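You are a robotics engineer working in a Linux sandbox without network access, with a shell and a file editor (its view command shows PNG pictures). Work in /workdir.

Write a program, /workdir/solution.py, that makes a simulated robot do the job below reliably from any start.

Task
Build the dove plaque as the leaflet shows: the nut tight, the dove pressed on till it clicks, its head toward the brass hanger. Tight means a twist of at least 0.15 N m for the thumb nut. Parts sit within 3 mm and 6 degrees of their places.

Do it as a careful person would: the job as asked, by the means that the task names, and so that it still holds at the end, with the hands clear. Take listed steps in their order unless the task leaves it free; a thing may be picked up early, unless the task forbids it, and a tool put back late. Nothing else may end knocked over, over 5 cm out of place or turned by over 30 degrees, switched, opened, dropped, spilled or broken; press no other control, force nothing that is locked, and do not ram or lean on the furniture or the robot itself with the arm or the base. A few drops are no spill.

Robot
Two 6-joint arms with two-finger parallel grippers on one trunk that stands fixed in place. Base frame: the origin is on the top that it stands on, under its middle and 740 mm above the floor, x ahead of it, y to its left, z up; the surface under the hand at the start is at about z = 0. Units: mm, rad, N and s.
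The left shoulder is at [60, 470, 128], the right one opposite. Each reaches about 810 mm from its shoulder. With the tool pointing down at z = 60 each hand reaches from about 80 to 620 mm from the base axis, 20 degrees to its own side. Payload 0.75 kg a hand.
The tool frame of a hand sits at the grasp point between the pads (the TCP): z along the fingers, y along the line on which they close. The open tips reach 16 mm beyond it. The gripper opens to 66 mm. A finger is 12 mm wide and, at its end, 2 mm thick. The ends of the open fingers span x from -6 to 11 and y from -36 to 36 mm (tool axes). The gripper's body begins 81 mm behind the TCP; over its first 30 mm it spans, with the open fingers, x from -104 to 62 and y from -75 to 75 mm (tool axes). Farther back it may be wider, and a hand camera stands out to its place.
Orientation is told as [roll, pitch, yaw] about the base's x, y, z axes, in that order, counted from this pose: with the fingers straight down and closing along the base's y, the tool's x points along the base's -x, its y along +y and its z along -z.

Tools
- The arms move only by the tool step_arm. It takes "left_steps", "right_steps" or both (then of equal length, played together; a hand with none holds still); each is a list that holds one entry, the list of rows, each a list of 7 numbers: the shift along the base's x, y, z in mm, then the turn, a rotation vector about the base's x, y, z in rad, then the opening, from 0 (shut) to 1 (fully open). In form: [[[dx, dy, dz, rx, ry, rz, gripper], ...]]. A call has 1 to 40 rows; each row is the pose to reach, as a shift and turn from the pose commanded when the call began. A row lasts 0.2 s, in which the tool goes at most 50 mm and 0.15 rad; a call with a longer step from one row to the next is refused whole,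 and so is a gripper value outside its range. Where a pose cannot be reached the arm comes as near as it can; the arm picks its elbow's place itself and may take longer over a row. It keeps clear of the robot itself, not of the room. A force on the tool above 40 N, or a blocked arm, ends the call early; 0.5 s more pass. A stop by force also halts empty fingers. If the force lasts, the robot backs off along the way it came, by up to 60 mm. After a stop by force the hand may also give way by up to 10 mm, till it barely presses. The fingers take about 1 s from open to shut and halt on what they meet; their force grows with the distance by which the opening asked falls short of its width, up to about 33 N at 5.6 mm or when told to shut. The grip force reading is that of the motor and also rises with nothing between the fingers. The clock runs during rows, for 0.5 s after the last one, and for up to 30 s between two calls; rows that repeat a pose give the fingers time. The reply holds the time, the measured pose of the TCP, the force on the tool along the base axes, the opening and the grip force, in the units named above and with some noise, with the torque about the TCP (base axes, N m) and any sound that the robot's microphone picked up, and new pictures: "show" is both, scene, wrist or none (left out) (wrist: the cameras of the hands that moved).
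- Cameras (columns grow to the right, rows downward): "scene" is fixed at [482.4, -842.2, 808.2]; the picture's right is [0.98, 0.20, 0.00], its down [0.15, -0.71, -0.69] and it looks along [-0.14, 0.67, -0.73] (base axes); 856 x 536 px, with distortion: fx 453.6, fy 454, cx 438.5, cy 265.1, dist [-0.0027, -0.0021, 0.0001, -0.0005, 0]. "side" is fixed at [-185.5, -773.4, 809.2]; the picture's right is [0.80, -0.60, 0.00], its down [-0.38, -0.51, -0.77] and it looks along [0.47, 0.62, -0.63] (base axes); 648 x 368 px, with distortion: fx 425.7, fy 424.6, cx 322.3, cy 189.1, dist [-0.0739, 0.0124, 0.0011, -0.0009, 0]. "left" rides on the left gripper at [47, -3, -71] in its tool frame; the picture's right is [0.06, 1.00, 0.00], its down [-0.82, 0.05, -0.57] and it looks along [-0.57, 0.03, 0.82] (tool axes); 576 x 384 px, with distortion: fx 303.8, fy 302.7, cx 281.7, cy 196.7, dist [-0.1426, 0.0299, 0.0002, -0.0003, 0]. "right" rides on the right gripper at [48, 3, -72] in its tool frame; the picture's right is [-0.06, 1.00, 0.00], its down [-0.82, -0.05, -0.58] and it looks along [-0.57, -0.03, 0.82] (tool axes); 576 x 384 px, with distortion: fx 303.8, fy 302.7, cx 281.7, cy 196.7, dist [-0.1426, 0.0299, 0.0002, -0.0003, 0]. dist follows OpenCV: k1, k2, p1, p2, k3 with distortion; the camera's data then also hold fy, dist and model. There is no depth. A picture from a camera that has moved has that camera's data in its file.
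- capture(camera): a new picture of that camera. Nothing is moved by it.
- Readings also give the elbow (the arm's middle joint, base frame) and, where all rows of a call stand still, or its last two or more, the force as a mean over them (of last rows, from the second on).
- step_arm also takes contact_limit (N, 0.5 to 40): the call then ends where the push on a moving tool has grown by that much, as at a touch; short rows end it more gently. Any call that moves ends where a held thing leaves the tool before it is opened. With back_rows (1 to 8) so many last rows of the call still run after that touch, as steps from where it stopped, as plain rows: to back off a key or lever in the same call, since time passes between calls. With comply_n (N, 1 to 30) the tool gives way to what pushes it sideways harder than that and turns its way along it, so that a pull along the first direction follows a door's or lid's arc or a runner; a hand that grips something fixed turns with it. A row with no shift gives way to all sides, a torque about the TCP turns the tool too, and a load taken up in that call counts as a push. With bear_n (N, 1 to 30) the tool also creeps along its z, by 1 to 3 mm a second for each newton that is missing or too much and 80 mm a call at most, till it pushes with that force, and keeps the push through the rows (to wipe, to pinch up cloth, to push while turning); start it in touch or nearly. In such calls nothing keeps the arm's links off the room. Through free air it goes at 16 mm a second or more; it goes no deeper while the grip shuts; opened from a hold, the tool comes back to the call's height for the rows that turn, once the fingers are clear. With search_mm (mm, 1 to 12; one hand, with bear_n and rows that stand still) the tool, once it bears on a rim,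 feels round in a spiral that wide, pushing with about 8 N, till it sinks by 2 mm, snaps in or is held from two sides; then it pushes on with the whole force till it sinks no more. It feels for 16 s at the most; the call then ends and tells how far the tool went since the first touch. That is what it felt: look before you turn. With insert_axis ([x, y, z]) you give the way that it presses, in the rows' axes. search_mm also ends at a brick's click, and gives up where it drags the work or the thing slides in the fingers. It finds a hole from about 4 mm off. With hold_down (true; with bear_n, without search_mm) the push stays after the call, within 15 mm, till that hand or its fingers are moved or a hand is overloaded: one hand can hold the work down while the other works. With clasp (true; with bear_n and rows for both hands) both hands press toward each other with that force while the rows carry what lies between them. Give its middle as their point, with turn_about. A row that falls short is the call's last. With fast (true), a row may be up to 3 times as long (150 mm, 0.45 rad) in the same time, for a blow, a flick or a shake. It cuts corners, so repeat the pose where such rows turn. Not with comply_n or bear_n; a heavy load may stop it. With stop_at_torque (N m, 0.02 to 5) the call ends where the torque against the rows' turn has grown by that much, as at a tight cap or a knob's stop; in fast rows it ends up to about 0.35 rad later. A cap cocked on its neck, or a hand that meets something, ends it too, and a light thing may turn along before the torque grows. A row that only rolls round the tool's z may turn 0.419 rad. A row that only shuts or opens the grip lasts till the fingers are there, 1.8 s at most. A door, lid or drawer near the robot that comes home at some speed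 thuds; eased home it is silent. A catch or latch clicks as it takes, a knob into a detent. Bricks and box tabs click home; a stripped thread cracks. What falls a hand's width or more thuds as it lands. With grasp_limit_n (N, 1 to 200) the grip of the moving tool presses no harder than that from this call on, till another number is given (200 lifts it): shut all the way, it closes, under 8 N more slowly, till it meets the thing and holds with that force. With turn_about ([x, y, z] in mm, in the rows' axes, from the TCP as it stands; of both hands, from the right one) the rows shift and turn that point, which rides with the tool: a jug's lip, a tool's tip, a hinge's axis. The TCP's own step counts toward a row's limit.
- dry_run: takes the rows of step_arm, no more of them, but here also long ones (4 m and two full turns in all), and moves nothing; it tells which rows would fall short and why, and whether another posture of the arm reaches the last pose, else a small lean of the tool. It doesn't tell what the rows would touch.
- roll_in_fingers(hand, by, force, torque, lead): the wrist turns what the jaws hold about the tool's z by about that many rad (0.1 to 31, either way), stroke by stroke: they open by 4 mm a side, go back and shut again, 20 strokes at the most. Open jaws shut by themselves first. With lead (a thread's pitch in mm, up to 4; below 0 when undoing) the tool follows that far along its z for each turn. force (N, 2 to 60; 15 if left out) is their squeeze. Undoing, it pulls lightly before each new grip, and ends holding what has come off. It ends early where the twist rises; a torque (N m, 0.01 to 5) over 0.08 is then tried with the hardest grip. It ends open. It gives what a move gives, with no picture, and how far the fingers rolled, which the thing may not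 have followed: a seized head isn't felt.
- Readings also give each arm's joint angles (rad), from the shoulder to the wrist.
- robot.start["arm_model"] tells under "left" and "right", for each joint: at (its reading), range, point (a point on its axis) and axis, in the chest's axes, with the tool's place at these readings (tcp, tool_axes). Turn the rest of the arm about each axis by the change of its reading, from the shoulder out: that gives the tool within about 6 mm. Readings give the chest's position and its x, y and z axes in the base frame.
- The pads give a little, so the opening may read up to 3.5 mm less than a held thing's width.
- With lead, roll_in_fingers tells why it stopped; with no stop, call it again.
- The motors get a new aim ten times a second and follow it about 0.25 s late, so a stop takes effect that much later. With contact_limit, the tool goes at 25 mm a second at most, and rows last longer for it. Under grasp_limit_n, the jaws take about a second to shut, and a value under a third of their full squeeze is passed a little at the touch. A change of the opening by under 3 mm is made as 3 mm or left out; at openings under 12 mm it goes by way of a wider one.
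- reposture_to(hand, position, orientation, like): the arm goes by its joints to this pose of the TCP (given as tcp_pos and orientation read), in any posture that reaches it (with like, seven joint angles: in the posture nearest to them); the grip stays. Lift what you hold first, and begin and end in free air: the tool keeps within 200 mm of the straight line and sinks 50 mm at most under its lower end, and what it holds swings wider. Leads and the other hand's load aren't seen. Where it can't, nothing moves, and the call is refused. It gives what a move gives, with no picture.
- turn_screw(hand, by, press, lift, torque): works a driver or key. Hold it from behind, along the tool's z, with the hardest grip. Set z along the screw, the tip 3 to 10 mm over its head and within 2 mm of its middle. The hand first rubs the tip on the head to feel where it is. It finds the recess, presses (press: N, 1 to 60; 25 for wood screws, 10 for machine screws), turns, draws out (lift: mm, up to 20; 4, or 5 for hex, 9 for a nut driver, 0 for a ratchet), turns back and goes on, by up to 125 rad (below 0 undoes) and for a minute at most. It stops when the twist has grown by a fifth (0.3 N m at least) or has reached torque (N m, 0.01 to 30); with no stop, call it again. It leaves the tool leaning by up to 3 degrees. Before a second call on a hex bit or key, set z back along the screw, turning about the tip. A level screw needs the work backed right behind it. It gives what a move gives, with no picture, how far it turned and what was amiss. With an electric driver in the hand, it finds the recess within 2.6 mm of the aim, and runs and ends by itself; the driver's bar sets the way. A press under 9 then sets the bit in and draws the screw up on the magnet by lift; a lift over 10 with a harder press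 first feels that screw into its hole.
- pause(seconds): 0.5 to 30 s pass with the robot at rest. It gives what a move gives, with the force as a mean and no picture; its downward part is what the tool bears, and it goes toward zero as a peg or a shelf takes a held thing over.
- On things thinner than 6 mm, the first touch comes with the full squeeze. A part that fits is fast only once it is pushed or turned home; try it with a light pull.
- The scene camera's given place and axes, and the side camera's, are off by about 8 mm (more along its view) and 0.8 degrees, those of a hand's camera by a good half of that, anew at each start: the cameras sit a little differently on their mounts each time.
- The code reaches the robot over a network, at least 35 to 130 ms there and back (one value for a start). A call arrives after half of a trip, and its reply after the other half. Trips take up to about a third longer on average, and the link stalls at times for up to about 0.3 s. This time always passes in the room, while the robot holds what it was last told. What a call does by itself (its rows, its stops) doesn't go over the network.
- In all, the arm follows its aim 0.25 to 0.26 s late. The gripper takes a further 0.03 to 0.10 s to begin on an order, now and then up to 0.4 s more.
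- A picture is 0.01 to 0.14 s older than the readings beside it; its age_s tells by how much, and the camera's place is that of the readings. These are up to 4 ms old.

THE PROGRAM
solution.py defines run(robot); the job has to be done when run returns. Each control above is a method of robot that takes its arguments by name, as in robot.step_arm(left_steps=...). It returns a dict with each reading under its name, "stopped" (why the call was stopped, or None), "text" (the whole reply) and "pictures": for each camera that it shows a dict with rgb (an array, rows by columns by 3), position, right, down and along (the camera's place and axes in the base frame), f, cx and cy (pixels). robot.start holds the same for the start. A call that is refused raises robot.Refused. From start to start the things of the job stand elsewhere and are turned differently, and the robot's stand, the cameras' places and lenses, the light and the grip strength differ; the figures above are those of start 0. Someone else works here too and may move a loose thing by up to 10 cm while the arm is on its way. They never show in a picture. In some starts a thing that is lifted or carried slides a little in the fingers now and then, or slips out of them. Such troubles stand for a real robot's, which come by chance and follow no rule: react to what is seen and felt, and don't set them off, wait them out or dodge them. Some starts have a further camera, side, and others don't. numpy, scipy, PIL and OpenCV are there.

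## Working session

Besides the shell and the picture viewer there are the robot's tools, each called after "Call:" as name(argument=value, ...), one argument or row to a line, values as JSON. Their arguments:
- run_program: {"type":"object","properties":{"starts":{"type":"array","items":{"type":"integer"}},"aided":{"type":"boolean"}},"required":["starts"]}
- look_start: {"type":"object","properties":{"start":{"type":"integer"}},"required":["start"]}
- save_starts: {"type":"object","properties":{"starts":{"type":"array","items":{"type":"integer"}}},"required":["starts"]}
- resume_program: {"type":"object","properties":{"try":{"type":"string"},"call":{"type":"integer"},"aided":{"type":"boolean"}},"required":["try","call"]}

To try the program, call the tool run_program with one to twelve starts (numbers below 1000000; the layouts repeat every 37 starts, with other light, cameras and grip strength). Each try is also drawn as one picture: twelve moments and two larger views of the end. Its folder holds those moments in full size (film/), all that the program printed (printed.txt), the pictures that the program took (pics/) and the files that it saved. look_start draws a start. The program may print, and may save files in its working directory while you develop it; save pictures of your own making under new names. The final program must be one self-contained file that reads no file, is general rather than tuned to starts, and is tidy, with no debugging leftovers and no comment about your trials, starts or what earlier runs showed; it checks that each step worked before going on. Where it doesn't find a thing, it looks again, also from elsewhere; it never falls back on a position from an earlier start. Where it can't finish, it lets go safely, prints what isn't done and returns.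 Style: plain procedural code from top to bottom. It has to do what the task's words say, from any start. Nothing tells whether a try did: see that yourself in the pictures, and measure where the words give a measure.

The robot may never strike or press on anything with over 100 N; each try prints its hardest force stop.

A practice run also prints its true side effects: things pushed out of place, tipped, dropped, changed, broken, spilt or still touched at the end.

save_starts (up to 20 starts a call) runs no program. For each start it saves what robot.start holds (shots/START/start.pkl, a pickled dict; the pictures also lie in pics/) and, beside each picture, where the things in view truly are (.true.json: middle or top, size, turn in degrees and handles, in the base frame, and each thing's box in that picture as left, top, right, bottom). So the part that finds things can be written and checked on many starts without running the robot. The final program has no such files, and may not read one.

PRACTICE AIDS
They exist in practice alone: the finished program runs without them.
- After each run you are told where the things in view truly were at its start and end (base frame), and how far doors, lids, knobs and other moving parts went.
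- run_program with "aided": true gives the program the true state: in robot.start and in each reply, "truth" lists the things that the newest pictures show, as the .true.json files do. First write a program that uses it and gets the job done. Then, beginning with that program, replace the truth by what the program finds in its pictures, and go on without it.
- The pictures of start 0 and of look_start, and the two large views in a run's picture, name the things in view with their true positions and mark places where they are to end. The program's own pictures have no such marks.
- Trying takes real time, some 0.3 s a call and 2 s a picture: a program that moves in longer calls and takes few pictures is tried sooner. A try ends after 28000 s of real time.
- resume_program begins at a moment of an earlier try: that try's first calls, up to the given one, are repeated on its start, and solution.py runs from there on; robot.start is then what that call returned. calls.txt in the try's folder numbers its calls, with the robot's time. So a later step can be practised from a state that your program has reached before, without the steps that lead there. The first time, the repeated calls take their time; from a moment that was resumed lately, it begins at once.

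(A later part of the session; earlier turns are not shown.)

View /workdir/tmp/a.png

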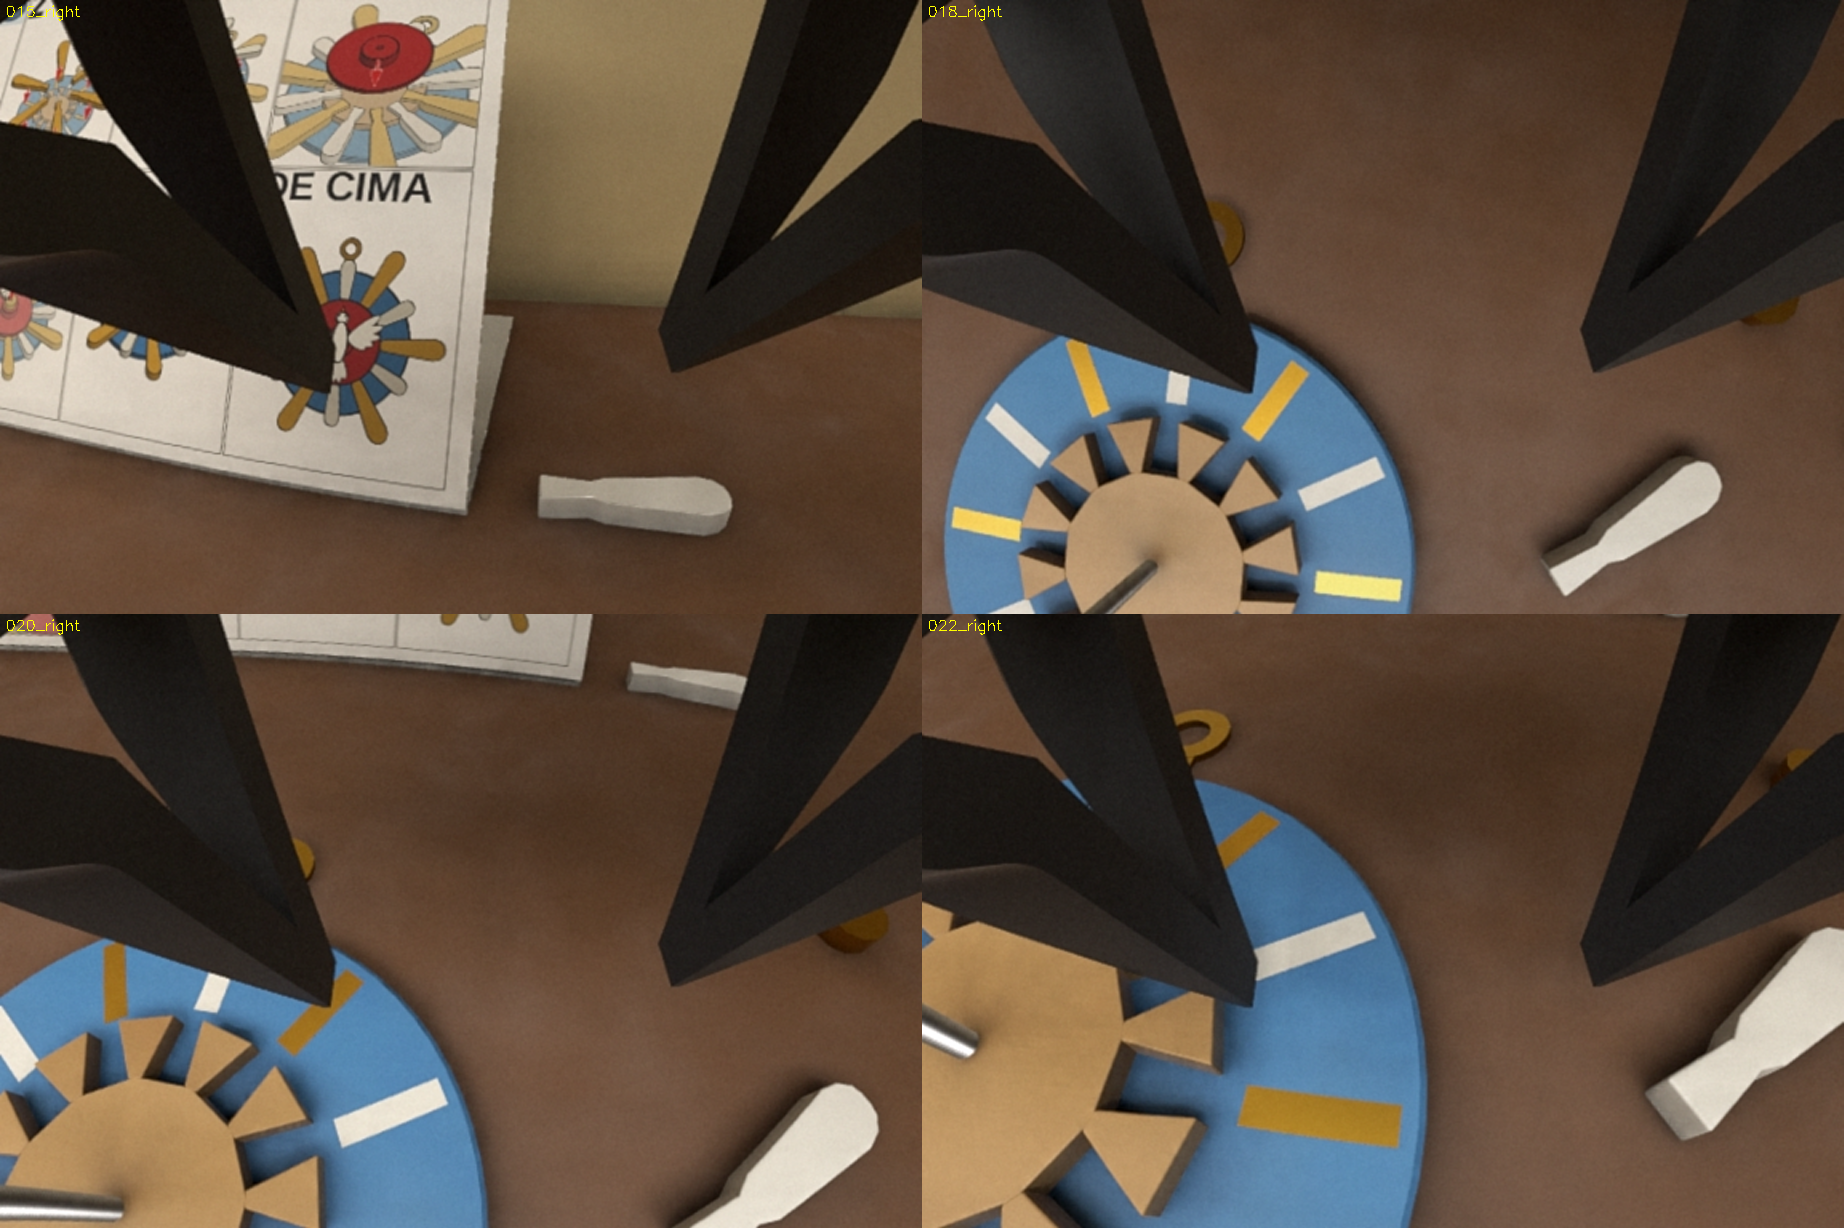

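```bash
cd /workdir; cat > tmp/kin.py <<'E'
import numpy as np,pickle
from scipy.spatial.transform import Rotation as Rot
R0=np.diag([-1.,1,-1])
def ori2R(o): return Rot.from_euler('xyz',o).as_matrix()@R0
def fk_model(m,q):
    R=np.eye(3);t=np.zeros(3)
    for a,p,q0,qq in zip(m['axis'],m['point'],m['at'],q):
        a=np.array(a,float)
        if not a.any(): continue
        Ri=Rot.from_rotvec(a/np.linalg.norm(a)*(qq-q0)).as_matrix(); p=np.array(p)
        t=t+R@(p-Ri@p); R=R@Ri
    return R@np.array(m['tcp'])+t+[0,0,128], R@np.array(m['tool_axes']).T
if __name__=='__main__':
    np.set_printoptions(precision=3,suppress=True)
    for s in (0,1,8):
        d=pickle.load(open(f'shots/{s}/start.pkl','rb'))
        for h in('left','right'):
            m=d['arm_model'][h]
            q0=[0,0,0,np.pi/2,0,0,0]
            P=np.array(m['point']); print(s,h,np.linalg.norm(P[3]-P[1]),np.linalg.norm(P[5]-P[3]),np.linalg.norm(np.array(m['tcp'])-P[5]))
            for q in ([0,0,0,np.pi/2,0,0,0],[0,0,0,np.pi/2,0,np.pi/2,0],[0,0.5,0,np.pi/2,0,0,0],[0,0,0,np.pi/2,0.5,0,0],[0,0,0,np.pi/2,0,0,0.5],[0.5,0,0,np.pi/2,0,0,0]):
                p,R=fk_model(m,q)
                if s==0: print(q,p,R.T.ravel())
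    d=pickle.load(open(f'shots/0/start.pkl','rb'))
    L=pickle.load(open('runs/003_start0/log.pkl','rb'))
    for tag,h,r,l in L:
        p,R=fk_model(d['arm_model'][h],l[h+'_joint angles'])
        pic=r['pictures'][h]; Rt=ori2R(l[h+'_orientation'])
        print(p-l[h+'_tcp_pos'],np.degrees(Rot.from_matrix(R@Rt.T).as_rotvec()),l[h+'_joint angles'],Rt.T@(pic['position']-l[h+'_tcp_pos']),Rt.T@pic['along'],Rt.T@pic['right'])
    for s in range(0,12):
        l=pickle.load(open(f'shots/{s}/start.pkl','rb'))
        for h in('left','right'):
            pic=l['pictures'][h]; Rt=ori2R(l[h+'_orientation'])
            print(s,h,Rt.T@(pic['position']-l[h+'_tcp_pos']),Rt.T@pic['along'],Rt.T@pic['right'],pic['f'],pic['fy'],pic['cx'],pic['cy'],pic['dist'])
E
python3 tmp/kin.py
```

```text
0 left 305.8541318995053 299.99363326577446 199.70726075934243
[0, 0, 0, 1.5707963267948966, 0, 0, 0] [619.25  470.075 428.138] [ 0.001 -0.001 -1.    -0.     1.    -0.001  1.     0.     0.001]
[0, 0, 0, 1.5707963267948966, 0, 1.5707963267948966, 0] [419.632 470.06  228.341] [-1.    -0.001 -0.001 -0.001  1.    -0.     0.001 -0.    -1.   ]
[0, 0.5, 0, 1.5707963267948966, 0, 0, 0] [694.682 470.081 123.277] [-0.479 -0.001 -0.878 -0.     1.    -0.001  0.878  0.    -0.479]
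[0, 0, 0, 1.5707963267948966, 0.5, 0, 0] [619.25  470.137 428.111] [ 0.001 -0.48  -0.877 -0.     0.877 -0.48   1.     0.     0.001]
[0, 0, 0, 1.5707963267948966, 0, 0, 0.5] [619.25  470.109 428.133] [ 0.001 -0.48  -0.877 -0.     0.877 -0.48   1.     0.     0.001]
[0.5, 0, 0, 1.5707963267948966, 0, 0, 0] [550.824 201.947 428.138] [ 0.    -0.001 -1.     0.479  0.878 -0.001  0.878 -0.479  0.001]
0 right 305.87417347661113 300.0012333307982 199.72183155579162
[0, 0, 0, 1.5707963267948966, 0, 0, 0] [ 619.215 -470.003  428.09 ] [ 0.001  0.001 -1.     0.     1.     0.001  1.    -0.     0.001]
[0, 0, 0, 1.5707963267948966, 0, 1.5707963267948966, 0] [ 419.572 -470.007  228.29 ] [-1.     0.001 -0.001  0.001  1.    -0.     0.001 -0.    -1.   ]
[0, 0.5, 0, 1.5707963267948966, 0, 0, 0] [ 694.628 -470.002  123.251] [-0.479  0.001 -0.878  0.     1.     0.001  0.878 -0.    -0.479]
[0, 0, 0, 1.5707963267948966, 0.5, 0, 0] [ 619.215 -470.045  428.076] [ 0.001  0.48  -0.877 -0.     0.877  0.48   1.    -0.     0.001]
[0, 0, 0, 1.5707963267948966, 0, 0, 0.5] [ 619.215 -470.02   428.113] [ 0.001  0.48  -0.877 -0.     0.877  0.48   1.    -0.     0.001]
[0.5, 0, 0, 1.5707963267948966, 0, 0, 0] [ 550.759 -201.901  428.09 ] [ 0.     0.001 -1.    -0.479  0.878  0.001  0.878  0.479  0.001]
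1 left 305.8526606063776 300.01956602861753 199.7265380463998
1 right 305.8624037046724 299.9652146499657 199.7156478596507
8 left 305.90326902470326 300.00754990499826 199.70763630868
8 right 305.8582187877252 299.9358931505197 199.81063535257576
[-0.452  0.611 -0.072] [ 0.054 -0.     0.071] [1.004, 0.45, 0.0, 1.084, -0.415, 1.332, 1.035] [ 47.073   4.581 -71.13 ] [-0.573 -0.034  0.819] [-0.059  0.998  0.   ]
[ 0.272 -0.509 -0.388] [-0.105  0.05   0.006] [0.958, 0.51, 0.0, 1.086, -0.597, 1.168, 1.073] [ 47.062   4.55  -71.585] [-0.573 -0.034  0.819] [-0.06   0.998 -0.   ]
[ 0.244 -0.262  0.104] [ 0.002  0.074 -0.01 ] [1.026, 0.96, 0.0, 0.258, -0.578, 1.517, 0.923] [ 46.56    4.783 -71.773] [-0.574 -0.034  0.818] [-0.061  0.998 -0.002]
[ 0.307 -0.104  0.713] [ 0.08  -0.041 -0.036] [1.026, 0.962, 0.0, 0.251, -0.578, 1.518, 0.923] [ 46.955   4.733 -71.307] [-0.574 -0.034  0.818] [-0.06   0.998 -0.   ]
[ 0.486 -0.046 -0.488] [-0.061 -0.001  0.025] [1.007, 0.901, 0.0, 0.648, -0.508, 1.309, 1.047] [ 47.066   4.579 -71.273] [-0.574 -0.034  0.818] [-0.059  0.998 -0.   ]
[-0.495  0.534  0.207] [ 0.062 -0.049  0.1  ] [0.894, 0.531, 0.0, 1.285, -0.527, 1.012, 1.089] [ 47.017   4.358 -71.577] [-0.574 -0.034  0.818] [-0.06   0.998 -0.   ]
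[-0.447  0.518 -0.435] [0.036 0.117 0.   ] [0.812, 0.374, 0.0, 1.536, -0.534, 0.89, 1.07] [ 46.79    4.509 -71.461] [-0.573 -0.034  0.819] [-0.06   0.998 -0.001]
[ 0.014  0.042 -0.028] [-0.019 -0.102  0.055] [0.777, 0.845, 0.0, 0.737, 0.37, 1.899, 0.84] [ 47.348   4.472 -71.532] [-0.575 -0.034  0.818] [-0.059  0.998  0.   ]
[ 0.155 -0.344 -0.219] [-0.06   0.002  0.009] [0.97, 0.496, 0.0, 1.36, 0.007, 1.311, 0.967] [ 47.165   4.457 -71.497] [-0.574 -0.034  0.818] [-0.059  0.998 -0.   ]
[0.462 0.218 0.3  ] [ 0.016 -0.095  0.06 ] [1.025, 0.492, 0.0, 1.52, 0.005, 1.138, 1.021] [ 47.045   4.543 -71.503] [-0.574 -0.034  0.818] [-0.059  0.998 -0.001]
0 left [ 47.359  -1.498 -71.776] [-0.573  0.034  0.819] [0.059 0.998 0.   ] 303.8 302.7 281.7 196.7 [-0.143  0.03   0.    -0.     0.   ]
0 right [ 46.799   4.503 -71.244] [-0.573 -0.034  0.819] [-0.06   0.998 -0.001] 303.8 302.7 281.7 196.7 [-0.143  0.03   0.    -0.     0.   ]
1 left [ 47.39   -1.469 -71.608] [-0.573  0.034  0.819] [ 0.059  0.998 -0.   ] 303.8 302.7 281.7 196.7 [-0.143  0.03   0.    -0.     0.   ]
1 right [ 47.091   4.607 -71.527] [-0.572 -0.033  0.82 ] [-0.061  0.998 -0.002] 303.8 302.7 281.7 196.7 [-0.143  0.03   0.    -0.     0.   ]
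2 left [ 47.304  -1.398 -71.782] [-0.572  0.034  0.82 ] [ 0.059  0.998 -0.001] 303.8 302.7 281.7 196.7 [-0.143  0.03   0.    -0.     0.   ]
2 right [ 47.401   4.415 -71.423] [-0.572 -0.034  0.819] [-0.061  0.998 -0.001] 303.8 302.7 281.7 196.7 [-0.143  0.03   0.    -0.     0.   ]
3 left [ 47.446  -1.841 -71.603] [-0.575  0.034  0.818] [ 0.06   0.998 -0.   ] 303.8 302.7 281.7 196.7 [-0.143  0.03   0.    -0.     0.   ]
3 right [ 47.196   4.533 -71.42 ] [-0.575 -0.034  0.817] [-0.06   0.998 -0.001] 303.8 302.7 281.7 196.7 [-0.143  0.03   0.    -0.     0.   ]
4 left [ 47.387  -1.735 -71.693] [-0.575  0.036  0.818] [ 0.06   0.998 -0.001] 303.8 302.7 281.7 196.7 [-0.143  0.03   0.    -0.     0.   ]
4 right [ 46.869   4.391 -71.614] [-0.574 -0.035  0.818] [-0.06   0.998  0.   ] 303.8 302.7 281.7 196.7 [-0.143  0.03   0.    -0.     0.   ]
5 left [ 47.694  -1.653 -71.898] [-0.575  0.034  0.817] [0.06  0.998 0.   ] 303.8 302.7 281.7 196.7 [-0.143  0.03   0.    -0.     0.   ]
5 right [ 47.033   4.593 -71.451] [-0.574 -0.034  0.818] [-0.06   0.998 -0.001] 303.8 302.7 281.7 196.7 [-0.143  0.03   0.    -0.     0.   ]
6 left [ 47.503  -1.783 -71.691] [-0.573  0.034  0.819] [0.06  0.998 0.001] 303.8 302.7 281.7 196.7 [-0.143  0.03   0.    -0.     0.   ]
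6 right [ 46.984   4.693 -71.477] [-0.573 -0.036  0.819] [-0.059  0.998  0.002] 303.8 302.7 281.7 196.7 [-0.143  0.03   0.    -0.     0.   ]
7 left [ 47.304  -1.654 -71.788] [-0.574  0.034  0.818] [ 0.059  0.998 -0.001] 303.8 302.7 281.7 196.7 [-0.143  0.03   0.    -0.     0.   ]
7 right [ 47.011   4.293 -71.419] [-0.574 -0.034  0.818] [-0.06   0.998  0.   ] 303.8 302.7 281.7 196.7 [-0.143  0.03   0.    -0.     0.   ]
8 left [ 47.45   -1.463 -71.679] [-0.575  0.034  0.818] [0.06  0.998 0.001] 303.8 302.7 281.7 196.7 [-0.143  0.03   0.    -0.     0.   ]
8 right [ 46.904   4.324 -71.548] [-0.574 -0.034  0.818] [-0.058  0.998  0.001] 303.8 302.7 281.7 196.7 [-0.143  0.03   0.    -0.     0.   ]
9 left [ 46.234  -1.449 -70.195] [-0.574  0.036  0.818] [ 0.061  0.998 -0.001] 303.8 302.7 281.7 196.7 [-0.143  0.03   0.    -0.     0.   ]
9 right [ 47.255   4.507 -70.935] [-0.573 -0.033  0.819] [-0.06   0.998 -0.002] 303.8 302.7 281.7 196.7 [-0.143  0.03   0.    -0.     0.   ]
10 left [ 47.624  -1.779 -72.149] [-0.573  0.036  0.818] [ 0.06   0.998 -0.002] 303.8 302.7 281.7 196.7 [-0.143  0.03   0.    -0.     0.   ]
10 right [ 47.225   4.594 -71.281] [-0.573 -0.033  0.818] [-0.058  0.998  0.   ] 303.8 302.7 281.7 196.7 [-0.143  0.03   0.    -0.     0.   ]
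11 left [ 47.64   -1.751 -71.493] [-0.575  0.033  0.817] [0.061 0.998 0.002] 303.8 302.7 281.7 196.7 [-0.143  0.03   0.    -0.     0.   ]
11 right [ 46.989   4.495 -71.343] [-0.575 -0.034  0.817] [-0.058  0.998  0.   ] 303.8 302.7 281.7 196.7 [-0.143  0.03   0.    -0.     0.   ]
```

```bash
cd /workdir; cat > tmp/head.py <<'E'
import numpy as np, cv2, pickle, time
from scipy.spatial.transform import Rotation as Rot
np.set_printoptions(precision=2,suppress=True,linewidth=200)
R0=np.diag([-1.,1,-1])
def ori2R(o): return Rot.from_euler('xyz',o).as_matrix()@R0
def Rz(a): return Rot.from_rotvec([0,0,a]).as_matrix()
def Ry(a): return Rot.from_rotvec([0,a,0]).as_matrix()
class G: pass
S=G()
def init(robot):
    S.robot=robot; S.last=robot.start; S.log=[]
    S.g={'left':1.0,'right':1.0}
def pose(h): return np.array(S.last[h+'_tcp_pos'],float),ori2R(S.last[h+'_orientation'])
def rows(h,rw,show='none',**kw):
    r=S.robot.step_arm(**{h+'_steps':[[[float(v) for v in x] for x in rw]]},show=show,**kw)
    S.last=r; S.g[h]=rw[-1][6]
    return r
def move(h,p=None,R=None,g=None,step=40,hold=0,quiet=False,**kw):
    p0,Rc=pose(h)
    d=np.zeros(3) if p is None else np.array(p,float)-p0
    rv=np.zeros(3) if R is None else Rot.from_matrix(R@Rc.T).as_rotvec()
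    g=S.g[h] if g is None else g
    n=max(1,int(np.ceil(max(np.linalg.norm(d)/step,np.linalg.norm(rv)/0.13))))
    r=rows(h,[[*(d*min(i,n)/n),*(rv*min(i,n)/n),g] for i in range(1,n+1+hold)],**kw)
    pp,RR=pose(h)
    if not quiet: print(h,'to',np.round(p0+d,1),'err',np.round(pp-p0-d,1),np.round(np.degrees(Rot.from_matrix(RR@Rc.T@Rot.from_rotvec(-rv).as_matrix()).as_rotvec()),2),'F',r[h+'_contact_force'],'gap',r[h+'_finger_gap'],r['stopped'],'t',r['clock'])
    return r
def snap(h,tag):
    r=S.robot.capture(camera=h)
    S.log.append((tag,h,r,dict((k,v) for k,v in S.last.items() if k!='pictures')))
    return r
def dump(): pickle.dump(S.log,open('log.pkl','wb'))
def truth(name): 
    return [t for t in S.last['truth'] if t['name']==name]
def look(h,target,dist,yaw,pitch,tag,side=0):
    R=Rz(yaw)@Ry(pitch)@R0
    v=R@np.array([-0.36,0,0.933])
    cam=np.array(target,float)-v*dist
    p=cam-R@np.array([47,side,-71.5])
    move(h,p,R,hold=1); move(h,p,R,hold=1,quiet=True)
    return snap(h,tag)
E
cat tmp/head.py > solution.py; cat >> solution.py <<'E'
def run(robot):
    init(robot)
    T=robot.start['truth']
    get=lambda n:[t for t in T if t['name']==n]
    move('left',[300,420,250],R0)
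    pl=get('back plate')[0]; a=np.radians(pl['yaw']+90); c=np.array(pl['centre'])-22*np.array([np.cos(a),np.sin(a),0]); c[2]=15
    for yaw,pitch,d in [(0,0.37,230),(0.8,0.37,200),(1.4,0.1,190),(0.4,-0.3,220),(-0.8,0.0,190),(-1.6,0.3,200),(1.2,-0.5,230)]:
        look('right',c,d,yaw,pitch,'plate')
    move('right',[300,-200,200],R0)
    s=get('short ray')[0]
    for yaw,pitch,d in [(0,0.37,140),(1.2,0.37,140),(1.2,-0.3,150),(-0.5,-0.3,150)]:
        look('right',s['centre'],d,yaw,pitch,'short')
    move('right',[300,-250,150],R0)
    s=get('thumb nut')[0]
    for yaw,pitch,d in [(1.0,0.37,130),(1.0,0,130),(1.3,-0.5,140)]:
        look('right',s['centre'],d,yaw,pitch,'nut')
    move('right',[300,-300,150],R0)
    s=get('clamp disc')[0]
    for yaw,pitch,d in [(0,0.37,160),(1.0,0,160),(1.3,-0.5,170)]:
        look('right',s['centre'],d,yaw,pitch,'disc')
    move('right',[300,-400,200],R0)
    s=get('long ray')[2]
    for yaw,pitch,d in [(0,0.37,150),(-1.2,0.37,150),(-1.2,-0.3,150),(0.3,-0.3,150)]:
        look('left',s['centre'],d,yaw,pitch,'long')
    move('left',[350,400,150],R0)
    s=get('wooden dove')[0]
    for yaw,pitch,d in [(0,0.37,150),(1.0,0.37,150),(-1.2,0.2,150),(-1.2,-0.4,160),(0.3,-0.7,160),(1.2,-0.3,160),(-2.2,0.0,160)]:
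        look('left',s['centre'],d,yaw,pitch,'dove')
    move('left',[350,400,150],R0)
    for yaw,pitch,d in [(0,0.37,230),(-0.8,0.37,200),(-1.4,0.1,190),(-0.4,-0.3,220),(0.8,0.0,190),(1.6,0.3,200),(-1.2,-0.5,230)]:
        look('left',c,d,yaw,pitch,'plate')
    move('left',[350,400,150],R0)
    for g in (0.6,0.4,0.25,0.0):
        move('left',g=g,hold=4); snap('left','fingers')
    dump()
E
```

```text
(no output)
```

Call:
run_program(
  starts=[27],
  aided=true,
)

```text
start 27: the program ran to its end; ended at 149 s after 121 calls; force stops 0; side effects: none; picture: runs/004_start27/film.png
truly, at the start (base frame, mm): back plate middle [236.0, -13.0, 31.0], turned -102.0 degrees; long ray middle [48.0, 105.0, 6.0], turned -145.0 degrees; long ray middle [80.0, 329.0, 6.0], turned -26.0 degrees; long ray middle [235.0, 318.0, 6.0], turned 1.0 degrees; long ray middle [369.0, 138.0, 6.0], turned -150.0 degrees; long ray middle [401.0, 325.0, 6.0], turned -36.0 degrees; long ray middle [281.0, 254.0, 6.0], turned 177.0 degrees; short ray middle [340.0, -177.0, 6.0], turned -18.0 degrees; short ray middle [-44.0, -158.0, 6.0], turned -52.0 degrees; short ray middle [325.0, -451.0, 6.0], turned 83.0 degrees; short ray middle [252.0, -186.0, 6.0], turned 105.0 degrees; short ray middle [33.0, -346.0, 6.0], turned -11.0 degrees; short ray middle [472.0, -285.0, 6.0], turned 2.0 degrees; clamp disc middle [209.0, -371.0, 9.0], turned 97.0 degrees; thumb nut middle [160.0, -248.0, 6.0], turned -113.0 degrees; wooden dove middle [446.0, 464.0, 9.0], turned 23.0 degrees
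truly, at the end (base frame, mm): back plate middle [236.0, -13.0, 31.0], turned -102.0 degrees; long ray middle [48.0, 105.0, 6.0], turned -145.0 degrees; long ray middle [80.0, 329.0, 6.0], turned -26.0 degrees; long ray middle [235.0, 318.0, 6.0], turned 1.0 degrees; long ray middle [369.0, 138.0, 6.0], turned -150.0 degrees; long ray middle [401.0, 325.0, 6.0], turned -36.0 degrees; long ray middle [281.0, 254.0, 6.0], turned 177.0 degrees; short ray middle [340.0, -177.0, 6.0], turned -18.0 degrees; short ray middle [-44.0, -158.0, 6.0], turned -52.0 degrees; short ray middle [325.0, -451.0, 6.0], turned 83.0 degrees; short ray middle [252.0, -186.0, 6.0], turned 105.0 degrees; short ray middle [33.0, -346.0, 6.0], turned -11.0 degrees; short ray middle [472.0, -285.0, 6.0], turned 2.0 degrees; clamp disc middle [209.0, -371.0, 9.0], turned 97.0 degrees; thumb nut middle [160.0, -248.0, 6.0], turned -113.0 degrees; wooden dove middle [446.0, 464.0, 9.0], turned 23.0 degrees
] gap 66.0 None t 72.6
left to [225.2 343.1  69.3] err [-0.4 -0.5  3.2] [-0.33 -0.25  0.49] F [7.8, -5.9, 1.7] gap 66.0 None t 75.6
left to [209.3 310.   69.3] err [-1.7  2.4 -3.3] [0.37 0.11 0.46] F [-1.5, 6.5, -1.1] gap 66.0 None t 79.8
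left to [350. 400. 150.] err [-1.7 -3.5 -2. ] [-0.52  0.23 -0.11] F [-8.3, 2.1, -4.7] gap 66.0 None t 82.3
left to [464.2 464.   75.3] err [ 3.1 -3.4 -0.8] [-0.    0.29  0.29] F [-16.4, -0.1, -2.2] gap 66.0 None t 83.8
left to [455.8 479.3  75.3] err [-1.7  2.3 -7.5] [ 0.8   1.77 -1.04] F [15.9, 2.4, -1.6] gap 66.0 None t 87.2
left to [448.4 457.7  77.5] err [0.1 0.9 0.4] [-1.8  3.4  0.3] F [15.4, -1.7, -0.8] gap 66.0 None t 92.5
left to [431.5 501.3  76.5] err [1.  0.1 2.5] [-0.28 -0.39  0.74] F [13.5, 2.7, -2.4] gap 66.0 None t 95.3
left to [390.4 446.8  61.7] err [1.6 0.6 9.5] [1.12 0.22 0.56] F [0.8, 1.2, 4.4] gap 66.0 None t 99.5
left to [434.  433.1  80.2] err [-5.5  0.4 -5.6] [ 0.08  0.67 -0.77] F [-10.7, 2.1, -1.2] gap 66.0 None t 102.8
left to [452.2 472.6  86.8] err [ -6.7 -14.8  -3.7] [  4.57   9.71 -67.71] F [-13.0, 1.1, -1.6] gap 66.0 None t 107.2
left to [350. 400. 150.] err [ 4.7  1.6 -3.4] [0.51 2.01 0.56] F [8.8, -1.2, -1.1] gap 66.0 None t 113.1
left to [232.8  -8.4 161.4] err [ 1.7 -0.6  0.9] [ 0.38 -0.97 -0.03] F [-12.2, 22.9, -6.7] gap 66.0 None t 116.0
left to [227.2 -21.6 131.4] err [-0.6  5.9 10.6] [-0.09  0.74 13.44] F [-3.2, 7.1, -0.4] gap 66.0 None t 118.8
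left to [212.7   2.2 122.4] err [ -0.8   1.3 -15.5] [1.82 0.89 0.07] F [7.2, -21.5, 2.2] gap 66.0 None t 121.7
left to [149.7  18.9 133.3] err [-0.1 -2.1  5.6] [ 1.57 -2.55  0.11] F [1.4, -17.4, 1.1] gap 66.0 None t 125.3
left to [199.6 -23.8 120.8] err [-1.3  2.6 11.7] [ 0.16 -2.14  0.27] F [-6.0, 20.0, -5.4] gap 66.0 None t 129.0
left to [214.2   1.7 132.3] err [  0.2  -3.4 -15.3] [ 1.89 -0.12 -0.35] F [5.5, -17.0, 1.1] gap 66.0 None t 132.2
left to [178.2  84.8 123.4] err [1.  1.3 7.1] [ 3.98  2.1  -0.2 ] F [2.9, -13.5, 0.9] gap 66.0 None t 138.3
left to [350. 400. 150.] err [-2.5 -4.1  7.5] [-0.29 -1.89 -0.18] F [-9.8, 2.3, -5.6] gap 66.0 None t 141.9
left to [347.5 395.9 157.5] err [ 0.8  2.8 -0.2] [0.29 0.23 0.58] F [-9.9, 4.0, -6.0] gap 40.0 None t 143.8
left to [348.3 398.7 157.3] err [0. 0. 0.] [0. 0. 0.] F [-6.3, 1.5, -2.3] gap 26.0 None t 145.6
left to [348.3 398.7 157.3] err [0. 0. 0.] [0. 0. 0.] F [-5.6, 1.5, -3.5] gap 16.8 None t 147.4
left to [348.3 398.7 157.3] err [0. 0. 0.] [0. 0. 0.] F [-6.2, 2.6, -3.8] gap 0.0 None t 149.2
```

```bash
cd /workdir; cat > tmp/ml.py <<'E'
import cv2,sys,numpy as np,pickle
def ml(run,idx,out,cols=3,sc=1.0,crop=None):
    L=pickle.load(open(run+'/log.pkl','rb'))
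    ims=[]
    for i in idx:
        tag,h,r,l=L[i]
        im=r['pictures'][h]['rgb'][::-1,::-1,::-1].copy()
        if crop: im=im[crop[1]:crop[3],crop[0]:crop[2]]
        im=cv2.resize(im,None,fx=sc,fy=sc,interpolation=cv2.INTER_CUBIC if sc>1 else cv2.INTER_AREA)
        cv2.putText(im,f'{i} {tag} {h}',(5,16),0,0.5,(0,255,255),1); ims.append(im)
    while len(ims)%cols: ims.append(ims[0]*0)
    cv2.imwrite(out,np.vstack([np.hstack(ims[i:i+cols]) for i in range(0,len(ims),cols)]))
if __name__=='__main__':
    ml(sys.argv[1],eval(sys.argv[2]),'tmp/a.png',int(sys.argv[3]),float(sys.argv[4]),eval(sys.argv[5]) if len(sys.argv)>5 else None)
E
python3 tmp/ml.py runs/004_start27 "[0,2,3,7,9,11,13,14,16,17,19,21,22,24,25,36,37,38]" 3 1
```

```text
(no output)
```

View /workdir/tmp/a.png

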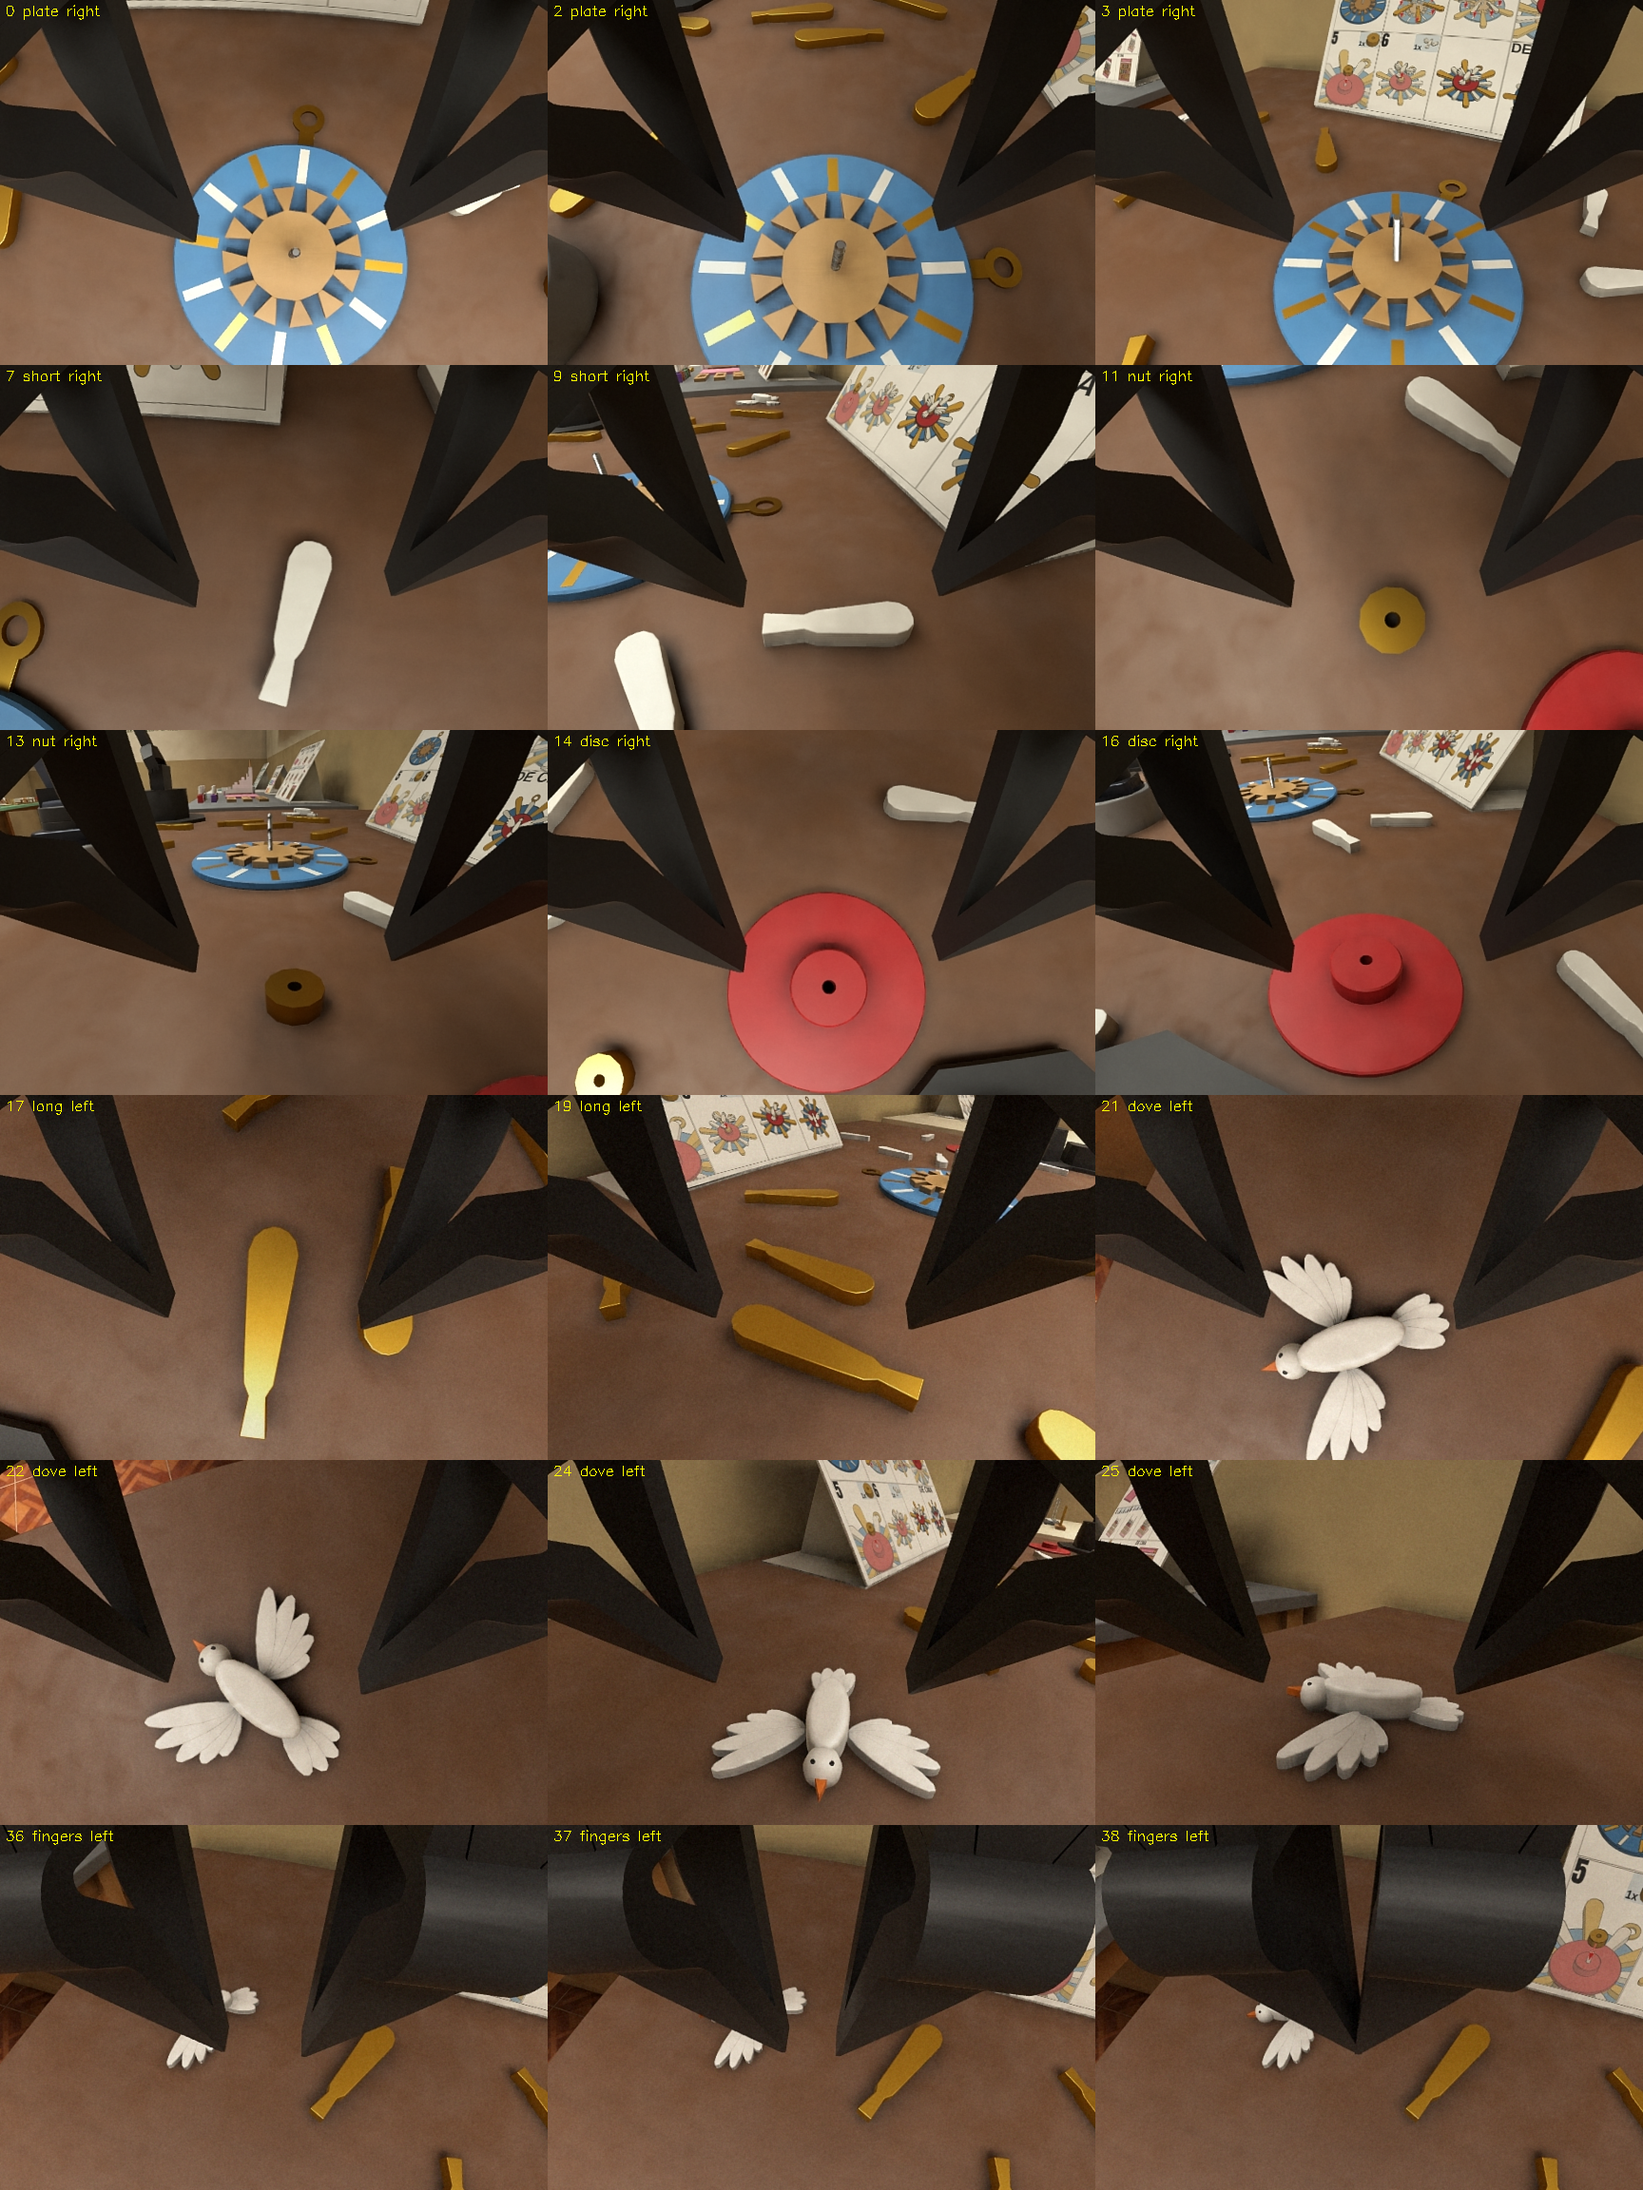

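```bash
cd /workdir; cat > tmp/vis0.py <<'E'
import numpy as np, cv2, pickle
from scipy.spatial.transform import Rotation as Rot
from scipy.optimize import least_squares
from scipy.ndimage import map_coordinates, gaussian_filter1d
np.set_printoptions(precision=2,suppress=True,linewidth=200)
R0=np.diag([-1.,1,-1])
def ori2R(o): return Rot.from_euler('xyz',o).as_matrix()@R0
def T_(R,p):
    T=np.eye(4);T[:3,:3]=R;T[:3,3]=p;return T
def Tv(v): return T_(Rot.from_rotvec(v[3:6]).as_matrix(),v[:3])
def vT(T): return np.r_[T[:3,3],Rot.from_matrix(T[:3,:3]).as_rotvec()]
inv=np.linalg.inv
def ap(T,P): return np.asarray(P,float)@T[:3,:3].T+T[:3,3]
def camT(pic):
    R=np.array([pic['right'],pic['down'],pic['along']]).T
    u,s,vt=np.linalg.svd(R); return T_(u@vt,pic['position'])
def proj(pic,P):
    x=P[...,0]/P[...,2];y=P[...,1]/P[...,2];k1,k2,p1,p2,k3=pic['dist']
    r2=x*x+y*y;k=1+r2*(k1+r2*(k2+r2*k3))
    return np.stack([pic['f']*(x*k+2*p1*x*y+p2*(r2+2*x*x))+pic['cx'],pic['fy']*(y*k+p1*(r2+2*y*y)+2*p2*x*y)+pic['cy']],-1)
def unproj(pic,uv):
    K=np.array([[pic['f'],0,pic['cx']],[0,pic['fy'],pic['cy']],[0,0,1]])
    n=cv2.undistortPointsIter(np.asarray(uv,float).reshape(-1,1,2),K,np.array(pic['dist'],float),None,None,(3,30,1e-6)).reshape(-1,2)
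    return np.c_[n,np.ones(len(n))]
def ortho(pic,Tco,z,ext,res):
    xs=np.arange(ext[0],ext[1],res);ys=np.arange(ext[3],ext[2],-res)
    X,Y=np.meshgrid(xs,ys);P=np.stack([X,Y,X*0+z],-1)
    uv=proj(pic,ap(Tco,P)).astype(np.float32)
    return cv2.remap(pic['rgb'],uv[...,0],uv[...,1],cv2.INTER_CUBIC)
E
cat > tmp/p1.py <<'E'
import sys; sys.path.insert(0,'tmp')
from vis0 import *
L=pickle.load(open('runs/004_start27/log.pkl','rb'))
a=np.radians(-12);c=np.array([236,-13,0])-22*np.array([np.cos(a),np.sin(a),0])
Tp=Tv(np.r_[c,0,0,a])
out={};ims=[]
for i,(tag,h,r,l) in enumerate(L):
    if tag!='plate': continue
    pic=r['pictures'][h]; im=pic['rgb'].astype(float)
    blue=((im[...,2]-im[...,0])/(im.sum(2)+20)>0.08).astype(np.uint8)
    n,lab,st,ce=cv2.connectedComponentsWithStats(blue); k=1+np.argmax(st[1:,4]); b=(lab==k).astype(np.uint8)
    cs,hi=cv2.findContours(b,cv2.RETR_CCOMP,cv2.CHAIN_APPROX_NONE)
    holes=[x for x,hh in zip(cs,hi[0]) if hh[3]>=0 and 100<cv2.contourArea(x)<2000]
    cen=np.array([[m['m10']/m['m00'],m['m01']/m['m00']] for m in map(cv2.moments,holes)])
    Tc=camT(pic); d=unproj(pic,cen)@Tc[:3,:3].T; P=Tc[:3,3]+d*((8-Tc[2,3])/d[:,2])[:,None]
    f=least_squares(lambda x:np.hypot(*(P[:,:2]-x[:2]).T)-x[2],[c[0],c[1],75],loss='soft_l1').x
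    an=np.arctan2(*(P[:,:2]-f[:2]).T[::-1])-a; k=np.round(an/(np.pi/6))
    M=np.c_[75*np.cos(k*np.pi/6),75*np.sin(k*np.pi/6),k*0]
    g=least_squares(lambda x:(proj(pic,ap(Tv(x),M))-cen).ravel(),vT(inv(Tc)@Tp),loss='soft_l1')
    print(i,len(cen),f,np.abs(g.fun).max())
    out[i]=g.x
    ims.append(ortho(pic,Tv(g.x),0,(-100,145,-100,100),0.4))
pickle.dump(out,open('tmp/p1.pkl','wb'))
cv2.imwrite('tmp/a.png',np.hstack([ims[0],ims[1],ims[7]])[...,::-1])
E
python3 tmp/p1.py
```

```text
0 8 [207.73 -19.69  75.01] 0.10882865230036032
1 7 [213.84 -21.54  74.89] 0.10733285846907847
2 7 [214.39 -21.97  73.2 ] 0.2958704478888876
3 4 [210.25 -29.59  71.17] 0.23136473730608031
4 4 [207.79 -19.09  73.2 ] 0.32349598558734627
5 9 [208.63 -15.51  73.11] 0.1517852528967225
6 4 [217.36 -30.19  70.75] 0.4692512307303218
28 10 [223.48   3.08  72.74] 0.19071092581716442
29 10 [224.98   1.3   72.78] 0.14106560051322958
30 6 [228.57  -5.53  73.86] 0.26092389894125745
31 6 [228.43  -5.5   76.23] 0.5334777399091877
32 6 [219.54   0.31  74.45] 0.34904133513407487
33 7 [214.77  -3.51  72.96] 0.19885720955835495
34 7 [222.64  -7.5   74.9 ] 0.9784048688795792
```

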